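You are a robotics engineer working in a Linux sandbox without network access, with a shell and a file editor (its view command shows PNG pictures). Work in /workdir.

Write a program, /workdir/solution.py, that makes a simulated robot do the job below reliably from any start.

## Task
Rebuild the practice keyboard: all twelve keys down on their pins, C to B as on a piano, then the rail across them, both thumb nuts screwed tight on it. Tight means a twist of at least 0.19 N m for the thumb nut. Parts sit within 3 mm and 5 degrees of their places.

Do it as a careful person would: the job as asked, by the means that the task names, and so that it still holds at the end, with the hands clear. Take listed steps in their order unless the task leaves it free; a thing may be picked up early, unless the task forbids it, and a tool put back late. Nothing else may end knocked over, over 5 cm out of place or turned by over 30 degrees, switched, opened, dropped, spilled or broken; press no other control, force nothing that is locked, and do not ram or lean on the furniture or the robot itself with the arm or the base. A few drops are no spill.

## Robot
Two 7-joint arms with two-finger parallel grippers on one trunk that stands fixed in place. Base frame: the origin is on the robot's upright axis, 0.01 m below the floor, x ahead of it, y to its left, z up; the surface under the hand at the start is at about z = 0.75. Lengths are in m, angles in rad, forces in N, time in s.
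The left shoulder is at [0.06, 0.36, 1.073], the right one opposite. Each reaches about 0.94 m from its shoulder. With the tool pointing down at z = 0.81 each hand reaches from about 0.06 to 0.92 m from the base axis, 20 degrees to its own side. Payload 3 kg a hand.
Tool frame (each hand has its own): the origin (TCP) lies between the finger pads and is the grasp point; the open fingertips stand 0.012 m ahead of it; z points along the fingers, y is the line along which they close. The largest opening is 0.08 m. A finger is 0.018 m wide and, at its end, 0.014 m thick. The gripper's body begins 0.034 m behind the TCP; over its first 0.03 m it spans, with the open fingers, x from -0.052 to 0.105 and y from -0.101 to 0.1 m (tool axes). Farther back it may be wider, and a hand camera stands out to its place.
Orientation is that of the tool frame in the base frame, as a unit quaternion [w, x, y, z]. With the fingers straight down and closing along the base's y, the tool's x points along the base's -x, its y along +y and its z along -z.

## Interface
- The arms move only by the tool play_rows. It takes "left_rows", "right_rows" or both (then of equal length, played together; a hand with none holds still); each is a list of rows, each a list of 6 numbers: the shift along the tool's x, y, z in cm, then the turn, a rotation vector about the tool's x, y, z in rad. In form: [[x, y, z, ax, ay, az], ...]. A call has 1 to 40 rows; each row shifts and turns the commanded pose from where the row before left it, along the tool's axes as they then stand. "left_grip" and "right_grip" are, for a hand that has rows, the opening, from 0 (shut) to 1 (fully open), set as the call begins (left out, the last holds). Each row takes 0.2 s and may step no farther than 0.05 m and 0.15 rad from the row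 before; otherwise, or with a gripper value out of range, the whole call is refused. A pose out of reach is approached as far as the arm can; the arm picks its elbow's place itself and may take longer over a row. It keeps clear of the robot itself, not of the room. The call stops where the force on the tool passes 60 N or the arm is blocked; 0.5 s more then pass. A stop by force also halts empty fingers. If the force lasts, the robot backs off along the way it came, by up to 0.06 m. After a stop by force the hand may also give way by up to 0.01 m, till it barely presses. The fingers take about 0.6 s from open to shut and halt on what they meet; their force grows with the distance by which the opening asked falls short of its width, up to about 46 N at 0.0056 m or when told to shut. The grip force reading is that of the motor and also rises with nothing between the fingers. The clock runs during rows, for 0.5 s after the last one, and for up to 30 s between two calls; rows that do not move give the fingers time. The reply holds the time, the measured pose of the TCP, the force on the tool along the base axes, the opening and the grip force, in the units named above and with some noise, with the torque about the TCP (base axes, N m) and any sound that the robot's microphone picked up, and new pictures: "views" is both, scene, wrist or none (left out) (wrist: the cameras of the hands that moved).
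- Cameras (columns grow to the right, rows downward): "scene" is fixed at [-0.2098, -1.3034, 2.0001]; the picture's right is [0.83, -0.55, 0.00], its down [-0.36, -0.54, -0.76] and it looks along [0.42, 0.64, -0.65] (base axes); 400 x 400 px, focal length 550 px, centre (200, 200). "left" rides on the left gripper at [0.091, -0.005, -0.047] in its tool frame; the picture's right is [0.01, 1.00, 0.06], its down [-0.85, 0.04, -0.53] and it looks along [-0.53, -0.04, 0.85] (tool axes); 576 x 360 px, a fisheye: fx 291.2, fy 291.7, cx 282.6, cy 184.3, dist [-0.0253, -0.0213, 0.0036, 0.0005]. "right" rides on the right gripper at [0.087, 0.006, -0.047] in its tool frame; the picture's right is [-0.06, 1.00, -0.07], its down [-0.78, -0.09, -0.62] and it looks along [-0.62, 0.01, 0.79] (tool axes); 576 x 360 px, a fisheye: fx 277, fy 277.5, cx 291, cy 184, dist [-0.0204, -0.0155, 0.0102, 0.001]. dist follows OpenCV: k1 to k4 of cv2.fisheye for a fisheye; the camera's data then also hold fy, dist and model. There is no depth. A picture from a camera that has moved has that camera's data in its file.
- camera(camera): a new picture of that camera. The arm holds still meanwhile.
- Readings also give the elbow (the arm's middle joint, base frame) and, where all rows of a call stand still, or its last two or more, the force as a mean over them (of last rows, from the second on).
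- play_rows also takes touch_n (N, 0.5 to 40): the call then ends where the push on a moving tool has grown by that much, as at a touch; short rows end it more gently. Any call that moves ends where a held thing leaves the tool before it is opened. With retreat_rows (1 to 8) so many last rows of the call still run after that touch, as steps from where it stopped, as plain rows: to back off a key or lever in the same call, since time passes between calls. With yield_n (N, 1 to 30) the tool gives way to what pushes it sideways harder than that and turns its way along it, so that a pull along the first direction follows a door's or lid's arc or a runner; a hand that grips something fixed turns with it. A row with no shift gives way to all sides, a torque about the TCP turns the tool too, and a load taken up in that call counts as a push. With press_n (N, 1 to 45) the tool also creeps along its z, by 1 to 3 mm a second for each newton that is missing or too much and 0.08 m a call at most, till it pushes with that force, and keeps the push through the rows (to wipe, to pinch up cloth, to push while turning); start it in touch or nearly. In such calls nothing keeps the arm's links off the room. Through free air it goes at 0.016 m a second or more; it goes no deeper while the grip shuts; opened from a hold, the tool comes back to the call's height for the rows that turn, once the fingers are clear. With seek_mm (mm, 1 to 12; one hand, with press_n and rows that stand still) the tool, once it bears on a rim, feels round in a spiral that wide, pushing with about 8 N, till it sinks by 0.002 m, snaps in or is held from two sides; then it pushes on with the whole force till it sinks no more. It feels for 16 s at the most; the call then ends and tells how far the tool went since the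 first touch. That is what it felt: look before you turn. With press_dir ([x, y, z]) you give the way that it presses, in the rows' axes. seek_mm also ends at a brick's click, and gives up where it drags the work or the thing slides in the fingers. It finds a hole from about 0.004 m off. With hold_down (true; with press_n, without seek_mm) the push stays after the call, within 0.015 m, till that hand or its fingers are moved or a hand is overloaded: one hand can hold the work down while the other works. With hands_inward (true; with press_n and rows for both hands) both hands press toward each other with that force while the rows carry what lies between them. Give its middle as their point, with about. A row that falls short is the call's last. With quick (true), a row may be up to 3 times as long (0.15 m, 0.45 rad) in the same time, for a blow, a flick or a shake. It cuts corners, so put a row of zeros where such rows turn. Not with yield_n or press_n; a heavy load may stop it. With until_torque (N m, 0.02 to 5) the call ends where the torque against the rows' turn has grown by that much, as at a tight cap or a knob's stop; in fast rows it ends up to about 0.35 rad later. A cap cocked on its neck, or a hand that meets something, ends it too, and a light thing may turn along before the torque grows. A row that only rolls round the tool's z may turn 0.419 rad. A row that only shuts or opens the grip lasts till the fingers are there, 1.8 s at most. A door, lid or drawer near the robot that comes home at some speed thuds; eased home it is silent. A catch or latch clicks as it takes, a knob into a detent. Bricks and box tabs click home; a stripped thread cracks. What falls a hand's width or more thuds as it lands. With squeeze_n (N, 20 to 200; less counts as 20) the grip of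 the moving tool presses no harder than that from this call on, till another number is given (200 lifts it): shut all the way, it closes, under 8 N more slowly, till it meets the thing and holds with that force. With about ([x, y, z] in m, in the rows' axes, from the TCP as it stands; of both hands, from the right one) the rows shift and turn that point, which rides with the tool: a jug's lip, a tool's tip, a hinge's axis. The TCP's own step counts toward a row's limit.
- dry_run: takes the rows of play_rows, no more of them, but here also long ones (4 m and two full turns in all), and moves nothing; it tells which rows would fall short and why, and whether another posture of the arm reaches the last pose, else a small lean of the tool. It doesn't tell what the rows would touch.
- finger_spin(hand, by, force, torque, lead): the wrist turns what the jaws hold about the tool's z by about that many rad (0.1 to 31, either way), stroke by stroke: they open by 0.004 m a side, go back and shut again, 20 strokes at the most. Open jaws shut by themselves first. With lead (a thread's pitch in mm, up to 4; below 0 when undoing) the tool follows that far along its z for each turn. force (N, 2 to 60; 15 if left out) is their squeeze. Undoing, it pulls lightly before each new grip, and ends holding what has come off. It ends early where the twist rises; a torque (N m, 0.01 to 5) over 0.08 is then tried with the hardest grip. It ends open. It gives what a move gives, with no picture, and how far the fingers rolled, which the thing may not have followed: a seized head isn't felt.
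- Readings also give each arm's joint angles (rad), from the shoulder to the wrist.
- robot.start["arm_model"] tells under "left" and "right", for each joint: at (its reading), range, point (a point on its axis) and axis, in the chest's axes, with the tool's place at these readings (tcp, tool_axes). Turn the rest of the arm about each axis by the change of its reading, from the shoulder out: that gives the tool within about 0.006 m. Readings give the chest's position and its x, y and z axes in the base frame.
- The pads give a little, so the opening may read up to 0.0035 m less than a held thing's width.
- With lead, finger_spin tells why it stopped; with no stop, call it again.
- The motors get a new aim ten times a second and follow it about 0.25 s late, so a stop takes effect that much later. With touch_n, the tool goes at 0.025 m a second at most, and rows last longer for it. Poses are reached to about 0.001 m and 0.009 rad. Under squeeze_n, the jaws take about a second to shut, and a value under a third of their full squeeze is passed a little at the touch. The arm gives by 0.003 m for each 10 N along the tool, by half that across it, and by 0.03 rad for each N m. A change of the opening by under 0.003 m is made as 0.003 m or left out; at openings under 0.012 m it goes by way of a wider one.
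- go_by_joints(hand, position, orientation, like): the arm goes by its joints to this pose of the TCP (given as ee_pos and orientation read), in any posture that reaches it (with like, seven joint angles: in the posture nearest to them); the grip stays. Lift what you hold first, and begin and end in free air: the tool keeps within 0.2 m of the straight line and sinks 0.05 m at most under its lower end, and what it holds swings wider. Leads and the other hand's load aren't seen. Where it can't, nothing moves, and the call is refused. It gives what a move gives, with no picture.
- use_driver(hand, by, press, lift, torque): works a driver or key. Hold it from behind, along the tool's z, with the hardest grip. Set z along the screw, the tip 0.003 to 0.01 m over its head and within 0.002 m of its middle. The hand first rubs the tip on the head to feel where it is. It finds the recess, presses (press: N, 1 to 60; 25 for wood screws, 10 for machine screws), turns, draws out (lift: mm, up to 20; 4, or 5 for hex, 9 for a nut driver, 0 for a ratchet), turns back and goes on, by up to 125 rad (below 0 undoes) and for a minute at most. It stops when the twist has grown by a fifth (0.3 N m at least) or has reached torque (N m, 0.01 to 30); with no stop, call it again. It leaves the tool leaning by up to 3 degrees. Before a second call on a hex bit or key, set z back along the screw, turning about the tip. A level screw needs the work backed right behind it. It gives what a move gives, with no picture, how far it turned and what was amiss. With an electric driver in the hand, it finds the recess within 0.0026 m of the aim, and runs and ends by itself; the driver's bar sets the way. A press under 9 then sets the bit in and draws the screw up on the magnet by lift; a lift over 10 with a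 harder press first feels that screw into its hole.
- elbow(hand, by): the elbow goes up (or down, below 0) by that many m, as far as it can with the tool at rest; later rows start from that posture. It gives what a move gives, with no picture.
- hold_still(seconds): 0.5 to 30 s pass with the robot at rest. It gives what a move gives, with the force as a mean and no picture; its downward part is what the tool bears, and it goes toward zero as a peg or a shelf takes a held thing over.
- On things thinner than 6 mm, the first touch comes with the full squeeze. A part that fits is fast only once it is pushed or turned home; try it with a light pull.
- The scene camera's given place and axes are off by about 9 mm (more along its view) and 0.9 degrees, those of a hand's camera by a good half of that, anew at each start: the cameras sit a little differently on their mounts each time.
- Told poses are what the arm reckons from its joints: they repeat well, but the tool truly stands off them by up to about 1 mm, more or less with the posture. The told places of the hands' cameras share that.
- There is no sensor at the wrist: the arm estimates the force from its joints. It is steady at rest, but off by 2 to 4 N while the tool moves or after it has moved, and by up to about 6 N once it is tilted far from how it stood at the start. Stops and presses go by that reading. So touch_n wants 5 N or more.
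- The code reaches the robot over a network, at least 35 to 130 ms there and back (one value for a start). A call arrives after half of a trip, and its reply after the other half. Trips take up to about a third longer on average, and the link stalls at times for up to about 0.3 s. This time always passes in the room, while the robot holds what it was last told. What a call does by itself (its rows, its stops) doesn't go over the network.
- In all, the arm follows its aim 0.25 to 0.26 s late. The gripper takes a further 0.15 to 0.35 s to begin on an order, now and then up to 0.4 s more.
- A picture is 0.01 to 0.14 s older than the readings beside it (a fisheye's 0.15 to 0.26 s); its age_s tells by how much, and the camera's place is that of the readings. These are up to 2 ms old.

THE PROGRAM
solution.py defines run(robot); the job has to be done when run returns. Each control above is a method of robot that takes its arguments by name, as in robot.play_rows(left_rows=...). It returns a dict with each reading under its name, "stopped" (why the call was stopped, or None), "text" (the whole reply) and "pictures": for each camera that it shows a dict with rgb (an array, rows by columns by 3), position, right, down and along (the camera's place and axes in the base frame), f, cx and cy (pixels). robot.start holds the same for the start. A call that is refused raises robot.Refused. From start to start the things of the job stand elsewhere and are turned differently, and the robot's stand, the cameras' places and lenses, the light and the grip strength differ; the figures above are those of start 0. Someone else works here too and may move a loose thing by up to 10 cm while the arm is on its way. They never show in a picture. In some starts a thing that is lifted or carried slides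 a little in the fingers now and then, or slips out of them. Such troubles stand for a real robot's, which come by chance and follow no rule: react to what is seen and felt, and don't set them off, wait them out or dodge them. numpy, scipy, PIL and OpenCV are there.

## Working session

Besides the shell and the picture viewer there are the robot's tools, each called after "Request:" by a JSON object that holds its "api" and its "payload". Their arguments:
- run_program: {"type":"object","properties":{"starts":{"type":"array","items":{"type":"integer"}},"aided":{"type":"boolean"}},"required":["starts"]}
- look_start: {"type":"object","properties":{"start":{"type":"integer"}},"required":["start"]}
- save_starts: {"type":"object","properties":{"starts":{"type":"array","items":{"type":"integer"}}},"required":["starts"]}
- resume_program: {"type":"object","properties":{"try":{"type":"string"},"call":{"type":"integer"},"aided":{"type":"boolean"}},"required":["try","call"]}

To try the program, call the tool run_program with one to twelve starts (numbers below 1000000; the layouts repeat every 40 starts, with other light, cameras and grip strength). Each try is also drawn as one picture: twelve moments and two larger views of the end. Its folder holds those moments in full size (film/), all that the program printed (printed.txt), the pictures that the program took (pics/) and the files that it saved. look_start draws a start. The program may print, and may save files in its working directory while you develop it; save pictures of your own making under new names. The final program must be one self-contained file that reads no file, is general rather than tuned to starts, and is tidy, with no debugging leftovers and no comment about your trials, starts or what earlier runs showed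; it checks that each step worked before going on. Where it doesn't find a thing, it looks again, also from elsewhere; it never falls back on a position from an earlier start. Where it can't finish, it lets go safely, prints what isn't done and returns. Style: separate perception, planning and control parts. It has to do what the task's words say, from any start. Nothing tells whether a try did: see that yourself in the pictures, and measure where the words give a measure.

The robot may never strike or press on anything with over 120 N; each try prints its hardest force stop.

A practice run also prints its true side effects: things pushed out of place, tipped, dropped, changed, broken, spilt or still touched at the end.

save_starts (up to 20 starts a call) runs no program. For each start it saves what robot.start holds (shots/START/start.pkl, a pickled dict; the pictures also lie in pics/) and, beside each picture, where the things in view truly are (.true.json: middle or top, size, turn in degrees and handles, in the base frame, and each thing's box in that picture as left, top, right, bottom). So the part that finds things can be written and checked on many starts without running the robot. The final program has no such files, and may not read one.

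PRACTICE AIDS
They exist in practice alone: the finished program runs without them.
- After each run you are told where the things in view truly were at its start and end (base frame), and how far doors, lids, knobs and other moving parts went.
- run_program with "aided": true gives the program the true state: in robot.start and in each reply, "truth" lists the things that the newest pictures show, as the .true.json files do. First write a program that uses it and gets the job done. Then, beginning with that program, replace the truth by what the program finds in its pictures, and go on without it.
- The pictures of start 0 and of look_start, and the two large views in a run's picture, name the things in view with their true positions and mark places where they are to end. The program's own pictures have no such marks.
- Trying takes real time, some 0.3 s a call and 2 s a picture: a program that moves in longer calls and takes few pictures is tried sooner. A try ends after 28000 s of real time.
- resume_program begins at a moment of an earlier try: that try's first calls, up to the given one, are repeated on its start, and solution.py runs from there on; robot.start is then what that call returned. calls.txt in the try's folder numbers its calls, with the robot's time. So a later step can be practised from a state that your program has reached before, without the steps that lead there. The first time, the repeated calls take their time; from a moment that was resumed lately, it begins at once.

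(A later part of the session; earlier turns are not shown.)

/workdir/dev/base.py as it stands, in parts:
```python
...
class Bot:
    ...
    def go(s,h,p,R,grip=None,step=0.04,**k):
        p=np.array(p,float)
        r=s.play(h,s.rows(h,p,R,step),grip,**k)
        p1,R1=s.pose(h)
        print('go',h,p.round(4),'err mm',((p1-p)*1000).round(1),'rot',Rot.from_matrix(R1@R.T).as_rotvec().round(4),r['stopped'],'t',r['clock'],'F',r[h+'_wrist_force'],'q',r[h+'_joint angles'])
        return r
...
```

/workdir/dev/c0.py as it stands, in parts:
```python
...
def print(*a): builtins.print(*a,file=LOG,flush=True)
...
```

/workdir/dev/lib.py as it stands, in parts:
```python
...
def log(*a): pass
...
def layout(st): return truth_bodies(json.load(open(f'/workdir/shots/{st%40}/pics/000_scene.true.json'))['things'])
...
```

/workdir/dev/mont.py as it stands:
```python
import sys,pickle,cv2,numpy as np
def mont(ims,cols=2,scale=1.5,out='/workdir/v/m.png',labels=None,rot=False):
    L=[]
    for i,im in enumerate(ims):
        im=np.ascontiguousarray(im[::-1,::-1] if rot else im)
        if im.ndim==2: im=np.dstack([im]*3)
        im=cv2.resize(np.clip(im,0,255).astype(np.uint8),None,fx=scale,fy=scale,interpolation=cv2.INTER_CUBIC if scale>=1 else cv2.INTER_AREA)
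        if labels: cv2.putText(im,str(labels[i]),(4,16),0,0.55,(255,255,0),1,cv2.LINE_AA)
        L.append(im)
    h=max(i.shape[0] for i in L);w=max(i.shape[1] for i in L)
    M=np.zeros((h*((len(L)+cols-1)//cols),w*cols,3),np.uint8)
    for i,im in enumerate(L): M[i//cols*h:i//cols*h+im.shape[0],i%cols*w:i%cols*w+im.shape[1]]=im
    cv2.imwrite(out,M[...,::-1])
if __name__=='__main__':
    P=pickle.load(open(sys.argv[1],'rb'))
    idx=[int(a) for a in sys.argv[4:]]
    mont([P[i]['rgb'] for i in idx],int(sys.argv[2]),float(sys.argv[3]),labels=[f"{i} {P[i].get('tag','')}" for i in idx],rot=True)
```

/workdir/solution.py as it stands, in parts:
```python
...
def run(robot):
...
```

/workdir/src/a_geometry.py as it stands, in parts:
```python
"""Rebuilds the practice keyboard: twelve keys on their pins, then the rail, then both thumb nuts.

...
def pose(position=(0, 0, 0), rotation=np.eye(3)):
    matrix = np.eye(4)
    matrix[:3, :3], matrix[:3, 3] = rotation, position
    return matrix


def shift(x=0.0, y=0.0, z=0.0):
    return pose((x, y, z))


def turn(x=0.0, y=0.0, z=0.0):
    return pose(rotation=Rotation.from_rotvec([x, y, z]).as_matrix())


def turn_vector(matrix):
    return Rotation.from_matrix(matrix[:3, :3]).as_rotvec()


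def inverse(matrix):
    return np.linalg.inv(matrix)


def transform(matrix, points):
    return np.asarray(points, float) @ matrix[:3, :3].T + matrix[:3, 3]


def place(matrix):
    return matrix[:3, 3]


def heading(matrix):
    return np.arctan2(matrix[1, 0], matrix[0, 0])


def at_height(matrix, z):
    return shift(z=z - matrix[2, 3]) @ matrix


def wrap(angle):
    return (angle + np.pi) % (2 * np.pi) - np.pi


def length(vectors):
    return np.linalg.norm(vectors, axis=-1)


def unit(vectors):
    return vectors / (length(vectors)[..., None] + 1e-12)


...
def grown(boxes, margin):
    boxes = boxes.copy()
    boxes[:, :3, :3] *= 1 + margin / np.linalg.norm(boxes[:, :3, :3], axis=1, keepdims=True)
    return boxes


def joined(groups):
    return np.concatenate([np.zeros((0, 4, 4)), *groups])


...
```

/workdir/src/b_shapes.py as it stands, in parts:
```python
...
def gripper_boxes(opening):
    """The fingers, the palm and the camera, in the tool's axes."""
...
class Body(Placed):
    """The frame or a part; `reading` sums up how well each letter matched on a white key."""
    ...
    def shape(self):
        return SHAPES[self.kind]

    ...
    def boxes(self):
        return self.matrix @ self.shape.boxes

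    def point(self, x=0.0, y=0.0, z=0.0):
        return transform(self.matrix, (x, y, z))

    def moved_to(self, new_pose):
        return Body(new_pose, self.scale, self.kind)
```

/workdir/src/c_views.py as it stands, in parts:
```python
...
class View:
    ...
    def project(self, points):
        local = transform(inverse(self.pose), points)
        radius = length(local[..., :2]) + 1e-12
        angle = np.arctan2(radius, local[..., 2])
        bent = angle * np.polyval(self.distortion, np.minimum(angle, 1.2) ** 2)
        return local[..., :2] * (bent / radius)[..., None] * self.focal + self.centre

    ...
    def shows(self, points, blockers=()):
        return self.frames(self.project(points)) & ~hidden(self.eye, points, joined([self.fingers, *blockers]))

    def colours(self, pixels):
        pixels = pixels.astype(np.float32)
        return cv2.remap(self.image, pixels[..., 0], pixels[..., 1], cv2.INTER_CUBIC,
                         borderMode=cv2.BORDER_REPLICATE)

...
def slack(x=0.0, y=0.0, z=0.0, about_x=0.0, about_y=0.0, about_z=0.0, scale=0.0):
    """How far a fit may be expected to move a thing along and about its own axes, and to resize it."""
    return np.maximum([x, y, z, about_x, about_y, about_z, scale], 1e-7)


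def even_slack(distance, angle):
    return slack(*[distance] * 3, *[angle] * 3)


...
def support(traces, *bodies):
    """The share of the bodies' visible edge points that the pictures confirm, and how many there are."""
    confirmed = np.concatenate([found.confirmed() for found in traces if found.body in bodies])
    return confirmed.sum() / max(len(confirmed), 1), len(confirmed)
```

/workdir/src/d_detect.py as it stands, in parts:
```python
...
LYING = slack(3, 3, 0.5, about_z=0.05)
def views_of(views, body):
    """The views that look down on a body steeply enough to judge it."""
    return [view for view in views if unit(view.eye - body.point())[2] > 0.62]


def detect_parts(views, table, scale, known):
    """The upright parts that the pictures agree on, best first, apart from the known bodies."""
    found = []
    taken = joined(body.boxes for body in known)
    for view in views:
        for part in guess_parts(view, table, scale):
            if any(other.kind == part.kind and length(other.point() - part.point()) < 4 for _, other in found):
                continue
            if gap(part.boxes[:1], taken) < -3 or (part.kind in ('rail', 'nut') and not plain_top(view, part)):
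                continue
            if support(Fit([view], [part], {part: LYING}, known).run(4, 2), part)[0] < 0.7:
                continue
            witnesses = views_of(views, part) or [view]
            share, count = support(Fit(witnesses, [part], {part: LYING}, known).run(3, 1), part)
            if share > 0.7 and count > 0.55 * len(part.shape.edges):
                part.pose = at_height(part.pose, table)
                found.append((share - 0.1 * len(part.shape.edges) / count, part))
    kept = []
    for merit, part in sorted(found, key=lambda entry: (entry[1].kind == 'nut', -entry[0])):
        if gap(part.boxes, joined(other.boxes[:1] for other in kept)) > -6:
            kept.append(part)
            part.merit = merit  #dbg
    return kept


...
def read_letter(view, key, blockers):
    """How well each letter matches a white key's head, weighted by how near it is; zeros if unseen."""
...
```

View /workdir/v/m.png

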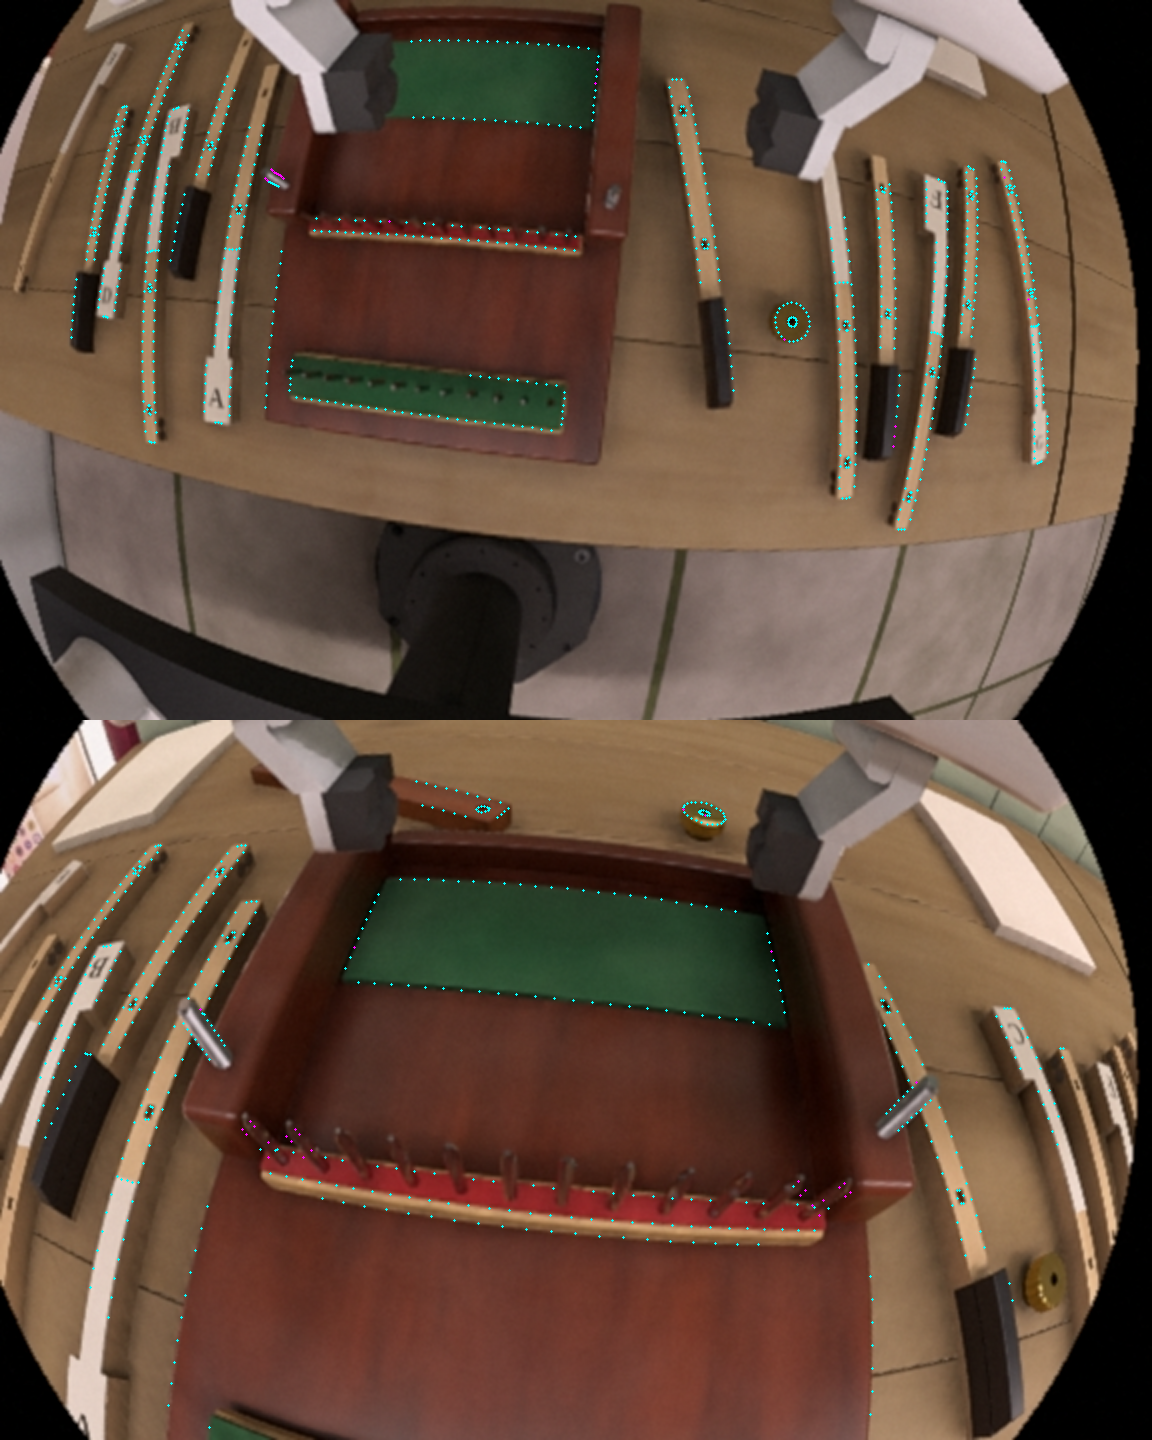

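```bash
cd /workdir && python - <<'E'
s=open('src/d_detect.py').read()
s=s.replace('''            if any(other.kind == part.kind and length(other.point() - part.point()) < 4 for _, other in found):
''','''            if any(merit > 0.9 and other.kind == part.kind and length(other.point() - part.point()) < 4
                   for merit, other in found):
''').replace("known).run(3, 1), part)","known).run(4, 2, 1), part)")
open('src/d_detect.py','w').write(s)
E
python dev/t1.py | tail -1
cat > src/e_bench.py <<'E'
# ======================================================================================
# Perception: what is known of the bench
# ======================================================================================

@dataclass(frozen=True)
class Seat:
    """Where a part belongs on the frame, and from how high above that it may be let go."""
    name: str
    kind: str
    position: tuple
    peg_tip: float
    highest_release: float


KEY_SEATS = [Seat(f'key {k + 1} ({kind})', kind, ((k - 5.5) * PIN_PITCH, BALANCE_Y, KEY_BED), PIN_TIP, 14.5)
             for k, kind in enumerate(KEY_ORDER)]
RAIL_SEATS = [Seat('the rail', 'rail', (0, STUD_Y, RAIL_BED), STUD_TIP, 14)]
NUT_SEATS = [Seat(f'the {name} thumb nut', 'nut', (-side * STUD_X, STUD_Y, NUT_BED), STUD_TIP, 0)
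             for name, side in SIDES.items()]
STAGES = [KEY_SEATS, RAIL_SEATS, NUT_SEATS]

NOMINAL_TABLE = 745.0
WOBBLE = even_slack(0.3, 0.001)
SEATED = slack(0.4, 0.7, 0.3, 0.002, 0.01, 0.007)
HELD = slack(0.4, 2.0, 1.0, 0.02, 0.01, 0.006)


class Bench:
    """The table's height, the frame, the parts that lie loose and those that are fitted."""

    def __init__(self):
        self.table = NOMINAL_TABLE
        self.frame = None
        self.loose = []
        self.fitted = {}
        self.free_table = np.zeros((0, 2))

    def bodies(self, *without):
        return [body for body in [self.frame, *self.fitted.values(), *self.loose] if body not in without]

    def obstacles(self, *without):
        return joined(body.boxes for body in self.bodies(*without))

    def seat_pose(self, seat):
        return self.frame.pose @ shift(*np.array(seat.position) * self.frame.scale)

    def open_seats(self):
        """The empty seats of the first stage that is not complete."""
        for stage in STAGES:
            seats = [seat for seat in stage if seat not in self.fitted]
            if seats:
                return seats
        return []

    def missing(self):
        """The families of the parts that are neither fitted nor known to lie somewhere."""
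        wanted = [Body(kind=seat.kind).family for stage in STAGES for seat in stage if seat not in self.fitted]
        for part in self.loose:
            wanted.remove(part.family)
        return wanted

    def calibrate(self, felts, views):
        """Fits the frame's pose and size, the table's height and the cameras' mounts together."""
        views = views_of(views, felts)
        slacks = {felts: slack(20, 20, 15, about_z=0.1, scale=0.06)}
        for view in views:
            slacks.update({view.mount: even_slack(6, 0.012), view.wobble: WOBBLE})
        fit = Fit(views, [felts], slacks)
        fit.run(25, 15, 8, 4)
        felts.kind = 'frame'
        traces = fit.run(2, 1, 1)
        log('calibrated', place(felts.pose), felts.scale, np.array([support([t], felts)[0] for t in traces]))  #dbg
        agreed = support(traces, felts)[0] > 0.65
        if agreed:
            self.frame, self.table = felts, felts.pose[2, 3]
        else:
            for view in views:
                view.mount.pose = pose()
        return agreed

    def find_parts(self, views):
        """Adds those of the missing parts that the views show."""
        for part in detect_parts(views, self.table, self.frame.scale, self.bodies()):
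            log('  found', part.kind, place(part.pose), round(part.merit, 2))  #dbg
            if part.family in self.missing() and length(part.point() - self.frame.point()) < 750:
                self.loose.append(part)
        self.read_letters(views)

    def read_letters(self, views):
        for key in self.loose:
            if key.family == 'white':
                key.reading = key.reading + sum(read_letter(view, key, self.obstacles(key)) for view in views)

    def name_keys(self):
        """Gives the loose white keys the letters that fit best; returns the keys still in doubt."""
        keys = [part for part in self.loose if part.family == 'white']
        letters = [LETTERS.index(seat.kind) for seat in KEY_SEATS if seat.kind in LETTERS and seat not in self.fitted]
        scores = np.array([key.reading[letters] for key in keys]).reshape(len(keys), len(letters))
        rows, columns = linear_sum_assignment(scores, maximize=True)
        doubtful = []
        for row, column in zip(rows, columns):
            keys[row].kind = LETTERS[letters[column]]
            otherwise = scores.copy()
            otherwise[row, column] = -100
            lead = scores[rows, columns].sum() - otherwise[linear_sum_assignment(otherwise, maximize=True)].sum()
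            if lead < 0.15:
                doubtful.append(keys[row])
        return doubtful

    def follow_loose(self, views):
        """Refines the loose parts that the views show, and forgets those that are no longer there."""
        confirmed = []
        for part in list(self.loose):
            witnesses = views_of(views, part)
            if not witnesses:
                continue
            trial = part.moved_to(part.pose)
            share, count = support(Fit(witnesses, [trial], {trial: LYING}, self.bodies(part)).run(4, 2, 1), trial)
            if count < 0.35 * len(part.shape.edges):
                continue
            log('  follow', part.kind, round(share, 2), count, place(trial.pose) - place(part.pose))  #dbg
            if share > 0.65:
                part.pose = at_height(trial.pose, self.table)
                confirmed.append(part)
            else:
                self.loose.remove(part)
        return confirmed

    def follow_frame(self, views, held=None, reach=4):
        """Fits the frame with all that is on it, and a held part; keeps the result where it is borne out.

        Returns the traces, or None where the frame is not where it was."""
        before = self.frame.pose
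        riders = list(self.fitted.values())
        slacks = {self.frame: slack(3, 3, 0.3, 0.001, 0.001, 0.02), **{part: SEATED for part in riders}}
        if held:
            slacks[held] = HELD if held.kind != 'rail' else HELD[[1, 0, 2, 4, 3, 5, 6]]
        self.settle_frame(before)
        traces = Fit(views, list(slacks), slacks, self.bodies(*slacks),
                     {part: self.frame for part in riders}).run(reach, 2, 1, 0.7)
        share, count = support(traces, self.frame, *riders)
        log('  frame', np.round([share, count, *support(traces, self.frame)], 2), place(inverse(before) @ self.frame.pose), 1e3 * turn_vector(inverse(before) @ self.frame.pose))  #dbg
        if share > 0.6 and count > 40 and support(traces, self.frame)[0] > 0.4:
            return traces
        self.settle_frame(before)
        return None

    def settle_frame(self, rough):
        """Sets the frame level on the table, with the fitted parts squarely in their seats."""
        self.frame.pose = shift(*place(rough)[:2], self.table) @ turn(z=heading(rough))
        for seat, part in self.fitted.items():
            part.pose = self.seat_pose(seat)

    def map_free_table(self, views):
        """Notes the spots between the things of the job where no other thing covers the table."""
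        corners = np.concatenate([transform(solid, list(itertools.product((-1, 1), repeat=3)))
                                  for solid in self.obstacles()])[:, :2]
        hull = cv2.convexHull(corners.astype(np.float32))
        grid = itertools.product(*(np.arange(low, high, 15.0) for low, high in zip(corners.min(0), corners.max(0))))
        spots = np.array([(x, y, self.table) for x, y in grid if cv2.pointPolygonTest(hull, (x, y), False) > 0])
        votes = np.zeros(len(spots))
        for view in views:
            seen = view.shows(spots, [grown(self.obstacles(), 6)]) & (unit(view.eye - spots)[:, 2] > 0.7)
            if seen.sum() > 50:
                shades = np.log(np.maximum(view.colours(view.project(spots[seen])[None])[0], 0) + 8)
                shades -= np.median(shades, 0)
                votes[seen] += np.where((np.ptp(shades, axis=1) < 0.3) & (abs(shades[:, 1]) < 0.4), 1, -1)
        self.free_table = spots[votes >= 0, :2]


E
cat > src/f_plan.py <<'E'
# ======================================================================================
# Planning
# ======================================================================================

TRAVEL_HEIGHT = 120.0


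def yaw_and_lean(tool):
    """Splits a tool's orientation into a turn about the vertical and a lean away from it."""
    axis = np.cross(-UP, tool[:3, 2])
    lean = unit(axis) * np.arctan2(length(axis), -tool[2, 2])
    return heading(turn(*-lean) @ tool @ FINGERS_DOWN), lean


class Reach:
    """Which poses an arm can take with its elbow up."""

    def __init__(self, start, hand):
        model = start['arm_model'][hand]
        joints = 1000 * np.array(model['point'])
        to_tool = 1000 * np.array(model['tcp']) - joints[5]
        self.side = SIDES[hand]
        self.shoulder = 1000 * np.array(start['chest position']) + joints[1] @ np.array(start['chest axes'])
        self.span = length(joints[3] - joints[1]) + length(joints[5] - joints[3])
        self.hand_length = abs(to_tool @ model['axis'][6])
        self.wrist_offset = length(np.cross(to_tool, model['axis'][6]))
        self.roll_middle, self.roll_range = np.mean(model['range'][6]), np.ptp(model['range'][6]) / 2

    def azimuth(self, tool):
        x, y, _ = place(tool @ shift(z=-self.hand_length)) - self.shoulder
        return np.arctan2(y, x)

    def roll(self, tool):
        """How far the last joint stands from the middle of its range."""
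        return wrap(self.azimuth(tool) - yaw_and_lean(tool)[0] - self.roll_middle)

    def unwrapped_yaw(self, tool):
        return self.azimuth(tool) - self.roll_middle - self.roll(tool)

    def spare_length(self, tool):
        to_flange = place(tool @ shift(z=-self.hand_length)) - self.shoulder
        outward = unit(to_flange - (to_flange @ tool[:3, 2]) * tool[:3, 2])
        return self.span - length(to_flange - self.wrist_offset * outward)

    def strain(self, tool):
        """Zero for an easy pose, more toward the arm's limits and infinite beyond them."""
        spare, spare_roll = self.spare_length(tool), self.roll_range - abs(self.roll(tool))
        across = -self.side * tool[1, 3]
        if spare < 8 or spare_roll < 0.25 or across > 290 or length((place(tool) - self.shoulder)[:2]) < 220:
            return np.inf
        return max(0, 45 - spare) / 20 + max(0, 0.8 - spare_roll) + max(0, across) / 400


@dataclass
class Move:
    """One part taken by one hand to its seat or, with no seat, to a better spot on the table."""
    hand: str
    part: Body
    grip: np.ndarray
    play: float
    goal: np.ndarray
    seat: Seat = None
    cost: float = 0.0


def opening_for(part, play):
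    return part.shape.width * part.scale + 2 * play


def grips(part):
    """The tool poses, in a part's own axes, in which it can be held; the best come first."""
    if part.kind == 'nut':
        spots = [(0.0, turn(z=angle)) for angle in np.arange(16) * np.pi / 8]
        depths, tilts = {10.5: 0.0, 7.0: 1.0}, (0, -0.25, 0.25, -0.5, 0.5, -0.75, 0.75)
    elif part.kind == 'rail':
        spots = [(abs(x + 30) / 25, turn(z=angle) @ shift(x * part.scale))
                 for x in range(-100, 101, 10) for angle in (0, np.pi)]
        depths, tilts = {10.0: 0.0, 6.5: 1.2}, (0, -0.25, 0.25, -0.5, 0.5)
    else:
        front = -90 if part.kind == 'black' else -84
        spots = [(abs(y - 30) / 50, shift(y=y * part.scale) @ turn(z=angle))
                 for y in range(front, 115, 6) for angle in (-np.pi / 2, np.pi / 2)]
        depths, tilts = {10.5: 0.0, 7.0: 1.0}, (0, -0.2, 0.2, -0.4, 0.4)
    options = []
    for (spot_cost, spot), (depth, depth_cost), tilt in itertools.product(spots, depths.items(), tilts):
        height = (part.shape.height - depth) * part.scale + 12 * np.cos(tilt) + 7.5 * abs(np.sin(tilt))
        options.append((spot_cost + depth_cost * (1 + 5 * abs(tilt)) + 5 * abs(tilt),
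                        spot @ shift(z=height) @ turn(y=tilt) @ FINGERS_DOWN))
    return sorted(options, key=lambda option: option[0])


class Planner:
    """Chooses which part goes next, by which hand and with which grip."""

    COSTLIEST_FITTING_GRIP = {'nut': 1.1, 'rail': 2.0, 'white': 2.3, 'black': 2.3}

    def __init__(self, bench, reaches):
        self.bench, self.reaches = bench, reaches
        self.known_grips = {}

    def grips(self, part):
        if part.family not in self.known_grips:
            self.known_grips[part.family] = grips(part)
        return self.known_grips[part.family]

    def pickups(self, part, plays, obstacles, costliest=np.inf):
        """Yields the cost, hand, grip and finger play with which a part can be taken where it lies."""
        obstacles = obstacles[length(obstacles[:, :3, 3] - part.point()) < 400]
        for cost, grip in self.grips(part):
            if cost > costliest:
                return
            tool = part.pose @ grip
            for play in plays:
                if gap(tool @ gripper_boxes(opening_for(part, play)), obstacles) > min(0.75 * play, 3):
                    for hand, reach in self.reaches.items():
                        if np.isfinite(reach.strain(tool)):
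                            yield cost + reach.strain(tool) + 4 / play, hand, grip, play
                    break

    def release_height(self, part, grip, goal, seat):
        """How far above its seat a part has to be let go for the fingers to stay clear; None if too far."""
        obstacles = self.bench.obstacles(*self.bench.loose)
        hand = joined(goal @ grip @ gripper_boxes(opening_for(part, play)) for play in (-0.5, 4))
        lowest = None
        for height in np.arange(seat.highest_release * part.scale, -0.5, -1.0):
            if gap(shift(z=height) @ hand, obstacles) < 1.2:
                break
            lowest = height
        return lowest

    def seat_goals(self, part):
        """The open seats for a part, each with every pose in which it may sit there."""
        turns = {'nut': np.arange(8) * np.pi / 4, 'rail': (0, np.pi)}.get(part.kind, (0,))
        return [(seat, self.bench.seat_pose(seat) @ turn(z=angle))
                for seat in self.bench.open_seats() if seat.kind == part.kind for angle in turns]

    def fitting_move(self, part, plays, obstacles):
        """The best way to take a part straight to its seat, if there is one."""
        best = None
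        pickups = self.pickups(part, plays, obstacles, self.COSTLIEST_FITTING_GRIP[part.family])
        for tried, (pick_cost, hand, grip, play) in enumerate(pickups):
            if best and tried > 24:
                break
            for seat, goal in self.seat_goals(part):
                cost = pick_cost + 1.5 * self.reaches[hand].strain(goal @ grip)
                if part.kind == 'nut':
                    cost += 1 - unit(place(goal) - self.bench.frame.point()) @ (goal @ grip)[:3, 0]
                if cost < (best.cost if best else np.inf) and self.release_height(part, grip, goal, seat) is not None:
                    best = Move(hand, part, grip, play, goal, seat, cost)
        return best

    def free_spots(self, part):
        """Yields poses on bare table, with room for the fingers, where a part could be laid; nearest first."""
        bench = self.bench
        obstacles = bench.obstacles(part)
        frame = bench.frame.boxes[:1]
        ends = [(x, y, 0) for x in np.linspace(-1, 1, 7) for y in np.linspace(-1, 1, 7)]
        spots = bench.free_table[::3]
        for spot in spots[np.argsort(length(spots - part.point()[:2]) + 0.5 * abs(spots[:, 0] - 480))]:
            for angle in (0, np.pi) if part.kind != 'rail' else (0, np.pi / 2):
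                laid = part.moved_to(shift(*spot, bench.table) @ turn(z=heading(bench.frame.pose) + angle))
                covered = np.concatenate([transform(solid, ends) for solid in laid.boxes])[:, None, :2]
                if (gap(laid.boxes, frame) > 50 and gap(laid.boxes, obstacles) > 24
                        and length(covered - bench.free_table).min(1).max() < 13):
                    yield laid

    def relay_move(self, part, plays, useful):
        """A way to lay a part on a free spot that `useful` accepts, if there is one."""
        obstacles = self.bench.obstacles(part)
        pickups = sorted(itertools.islice(self.pickups(part, plays, obstacles), 40), key=lambda entry: entry[0])
        turns = {'nut': np.arange(8) * np.pi / 4, 'rail': (0, np.pi)}.get(part.kind, (0,))
        for laid in itertools.islice(self.free_spots(part), 0, 600 if pickups else 0, 3):
            for (cost, hand, grip, play), angle in itertools.product(pickups[:8], turns):
                goal = laid.pose @ turn(z=angle)
                if (self.reaches[hand].strain(goal @ grip) < 1
                        and gap(goal @ grip @ gripper_boxes(opening_for(part, 5)), obstacles) > 4):
                    if useful(laid):
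                        return Move(hand, part, grip, play, goal, None, cost)
                    break
        return None

    def straight_move(self, parts, plays):
        moves = [self.fitting_move(part, plays, self.bench.obstacles(part)) for part in parts]
        return min(filter(None, moves), key=lambda move: move.cost - (move.part.kind == 'black'), default=None)

    def two_step_move(self, parts, plays):
        """Lays a part where it can be taken to its seat from."""
        for part in parts:
            def easy_from(laid):
                onward = self.fitting_move(laid, (5,), self.bench.obstacles(part))
                return onward and self.reaches[onward.hand].strain(laid.pose @ onward.grip) < 0.6

            move = self.relay_move(part, plays, easy_from)
            if move:
                return move
        return None

    def clearing_move(self, parts, plays):
        """Lays aside another part that keeps the fingers from one of these."""
        for part, other in itertools.product(parts, self.bench.loose):
            if other is not part and gap(part.boxes, other.boxes) < 22:
                move = self.relay_move(other, plays, lambda laid: True)
                if move:
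                    return move
        return None

    def next_move(self, only=None):
        wanted = {seat.kind for seat in self.bench.open_seats()}
        parts = [part for part in self.bench.loose if part.kind in wanted and only in (None, part)]
        for plays in ((5, 3, 2), (1.2,)):
            for strategy in (self.straight_move, self.two_step_move, self.clearing_move):
                move = strategy(parts, plays)
                if move:
                    return move
        return None


E
cat > dev/t2.py <<'E'
exec(open('/workdir/dev/lib.py').read())
def sim(st):
    start=pickle.load(open(f'shots/{st}/start.pkl','rb')); T=layout(st); b=Bench(); b.frame=T[0]; b.table=T[0].pose[2,3]; b.loose=T[1:]; b.map_free_table([])
    P=Planner(b,{h:Reach(start,h) for h in SIDES}); o=[]; t0=time.time()
    while b.open_seats() and len(o)<25:
        m=P.next_move()
        if not m: o.append('STUCK '+str([p.kind for p in b.loose])); break
        tilt=np.arccos(-m.grip[2,2]); odd=m.cost>2.6 or not m.seat
        o.append(f"{m.part.kind[0]}{m.hand[0]}[{'RELAY ' if not m.seat else ''}u{m.grip[1,3]+m.grip[0,3]:.0f} z{m.grip[2,3]:.0f} t{tilt:.1f} p{m.play} c{m.cost:.1f}]" if odd else '')
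        m.part.pose=m.goal
        if m.seat: b.loose.remove(m.part); b.fitted[m.seat]=m.part
    return f"{st} {' '.join(filter(None,o))} {time.time()-t0:.0f}s"
if __name__=='__main__':
    from multiprocessing import Pool
    for r in Pool(2).imap(sim,[int(a) for a in sys.argv[1:]] or range(40)): print(r,flush=True)
E
OMP_NUM_THREADS=1 python dev/t2.py
```

```text
   w0.98 b0.98 w0.98 w0.98 w0.98 b0.98 w0.98 b0.97 w0.96 w0.95 b0.95 b0.94 r0.91 n0.97 n0.94 4.1
0  2s
1 br[RELAY u-65 z17 t0.0 p3 c3.3] STUCK ['nut'] 5s
2  3s
3 Fl[u106 z17 t0.0 p5 c3.2] bl[RELAY u-88 z17 t0.0 p5 c4.6] nr[RELAY u0 z20 t0.5 p5 c3.4] 6s
4 bl[u-12 z21 t0.0 p5 c2.6] Er[u12 z21 t0.0 p5 c2.7] Cr[u12 z18 t0.0 p5 c4.0] br[u62 z21 t0.0 p2 c6.5] nr[RELAY u0 z20 t0.5 p5 c3.4] STUCK ['nut'] 8s
5 Cr[u31 z19 t0.2 p5 c4.5] nr[u0 z18 t0.0 p5 c3.2] 2s
6 br[u103 z17 t0.0 p2 c3.6] bl[u29 z18 t0.2 p5 c4.3] Fl[RELAY u-46 z17 t0.0 p5 c2.4] 6s
7  3s
8 bl[u17 z17 t0.0 p2 c3.3] Bl[u17 z17 t0.0 p5 c2.6] Fl[u29 z17 t0.0 p5 c2.9] Gl[RELAY u-34 z17 t0.0 p2 c3.3] 4s
9 Gl[u52 z17 t0.0 p3 c3.7] Dr[u17 z17 t0.0 p5 c4.0] Cl[RELAY u29 z17 t0.0 p5 c0.8] nl[RELAY u0 z19 t0.5 p5 c4.0] STUCK ['nut'] 4s
10 Cr[u61 z21 t0.0 p5 c4.7] 4s
11 bl[RELAY u88 z21 t0.0 p5 c2.9] rr[u31 z18 t0.3 p5 c3.5] 5s
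12 Gl[u107 z17 t0.0 p5 c3.6] 3s
13 Dr[u17 z17 t0.0 p5 c2.9] STUCK ['black', 'rail', 'nut', 'nut'] 4s
14 Ar[u57 z18 t0.0 p5 c3.2] Bl[u25 z19 t0.2 p5 c3.9] bl[u13 z18 t0.0 p5 c5.1] STUCK ['rail', 'nut', 'nut'] 4s
15 rl[RELAY u92 z17 t0.3 p2 c6.0] 2s
16 Gl[u79 z18 t0.0 p2 c3.0] Dl[RELAY u-73 z21 t0.0 p5 c3.8] Dl[u73 z18 t0.0 p2 c2.8] 8s
17  4s
18 br[u39 z20 t0.0 p5 c2.6] nr[RELAY u0 z19 t0.5 p5 c4.3] nr[u0 z17 tnan p5 c2.7] 3s
19 nr[u0 z17 t0.0 p5 c3.6] 2s
20 Al[RELAY u-69 z21 t0.0 p5 c3.7] nr[RELAY u0 z20 t0.5 p5 c3.3] 7s
21 Ar[u105 z17 t0.0 p5 c2.9] 4s
22 rl[u-31 z16 t0.0 p5 c3.3] 6s
23 nr[RELAY u0 z19 t0.3 p5 c3.3] 2s
24 Dr[u68 z21 t0.0 p2 c7.1] nl[RELAY u0 z19 t0.3 p5 c2.3] 4s
25 br[u80 z18 t0.0 p2 c3.0] Dl[RELAY u31 z18 t0.0 p5 c0.8] 5s
26 bl[u18 z17 t0.0 p5 c2.9] Bl[u18 z17 t0.0 p5 c3.7] 2s
27 Cl[RELAY u-57 z17 t0.0 p5 c2.6] br[RELAY u-11 z17 t0.0 p5 c1.6] nr[u0 z17 tnan p5 c3.1] 6s
28 nl[RELAY u0 z19 t0.3 p5 c2.0] 5s
29 nl[RELAY u0 z19 t0.5 p5 c3.6] 3s
30  4s
31 nr[RELAY u0 z19 t0.2 p5 c3.1] 3s
32 Fr[u105 z17 t0.0 p3 c3.1] nr[RELAY u0 z19 t0.5 p5 c3.3] 4s
33 Er[u66 z17 t0.0 p3 c2.6] Dr[u-17 z17 t0.0 p5 c3.0] Gl[u-17 z18 t0.2 p5 c5.5] bl[RELAY u28 z17 t0.0 p5 c0.8] STUCK ['rail', 'nut', 'nut'] 6s
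34 br[RELAY u-35 z17 t0.0 p5 c2.1] 6s
35 br[RELAY u108 z22 t0.0 p1.2 c5.8] rl[u-32 z20 t0.0 p2 c3.3] 5s
36 nr[RELAY u0 z20 t0.5 p5 c3.8] 3s
37 br[RELAY u-38 z18 t0.0 p5 c2.1] Al[RELAY u-51 z18 t0.0 p5 c2.4] nr[u0 z18 t0.0 p5 c3.6] 7s
38  4s
39 bl[u18 z18 t0.0 p5 c3.5] Er[u-18 z18 t0.0 p2 c3.0] Bl[u18 z18 t0.0 p5 c4.2] 4s/workdir/dev/t2.py:8: RuntimeWarning: invalid value encountered in arccos
  tilt=np.arccos(-m.grip[2,2]); odd=m.cost>2.6 or not m.seat
/workdir/dev/t2.py:8: RuntimeWarning: invalid value encountered in arccos
  tilt=np.arccos(-m.grip[2,2]); odd=m.cost>2.6 or not m.seat
```

```bash
cd /workdir && cat > /tmp/t.py <<'E'
exec(open('/workdir/dev/lib.py').read())
ims=[]
for st in (1,4,9,13,14,33,35,11,24):
    start=pickle.load(open(f'shots/{st}/start.pkl','rb')); T=layout(st); im=np.full((360,680,3),40,np.uint8)
    px=lambda p:np.c_[340-p[:,1]/2,(980-p[:,0])/2]
    for t in T:
        for b in t.boxes: cv2.polylines(im,[(px(transform(b,[(-1,-1,0),(1,-1,0),(1,1,0),(-1,1,0)]))*16).astype(np.int32)],True,{'black':(90,160,255),'rail':(255,90,90),'nut':(255,255,0)}.get(t.kind,(255,255,255)),1,cv2.LINE_AA,4)
    for g in(-1,1): cv2.circle(im,(340+g*180,460),395,(0,200,0),1)
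    R=Reach(start,'left'); ims.append(im); print(st,R.shoulder,round(R.span),round(R.hand_length),round(R.wrist_offset),round(T[0].scale,3))
mont(ims,3,1,labels=(1,4,9,13,14,33,35,11,24))
E
python /tmp/t.py
```

```text
1 [  60.   359.9 1073. ] 719 207 88 0.991
4 [  59.93  359.91 1073.  ] 719 207 88 1.032
9 [  59.96  359.92 1073.2 ] 719 207 88 0.959
13 [  60.04  359.99 1073.  ] 719 207 88 0.972
14 [  60.   360.2 1072.8] 719 207 88 1.054
33 [  60.16  360.01 1073.  ] 719 207 88 0.921
35 [  60.07  359.79 1073.  ] 719 207 88 1.059
11 [  60.   360.1 1072.9] 719 207 88 1.042
24 [  59.7  360.2 1073.2] 719 207 88 1.037
```

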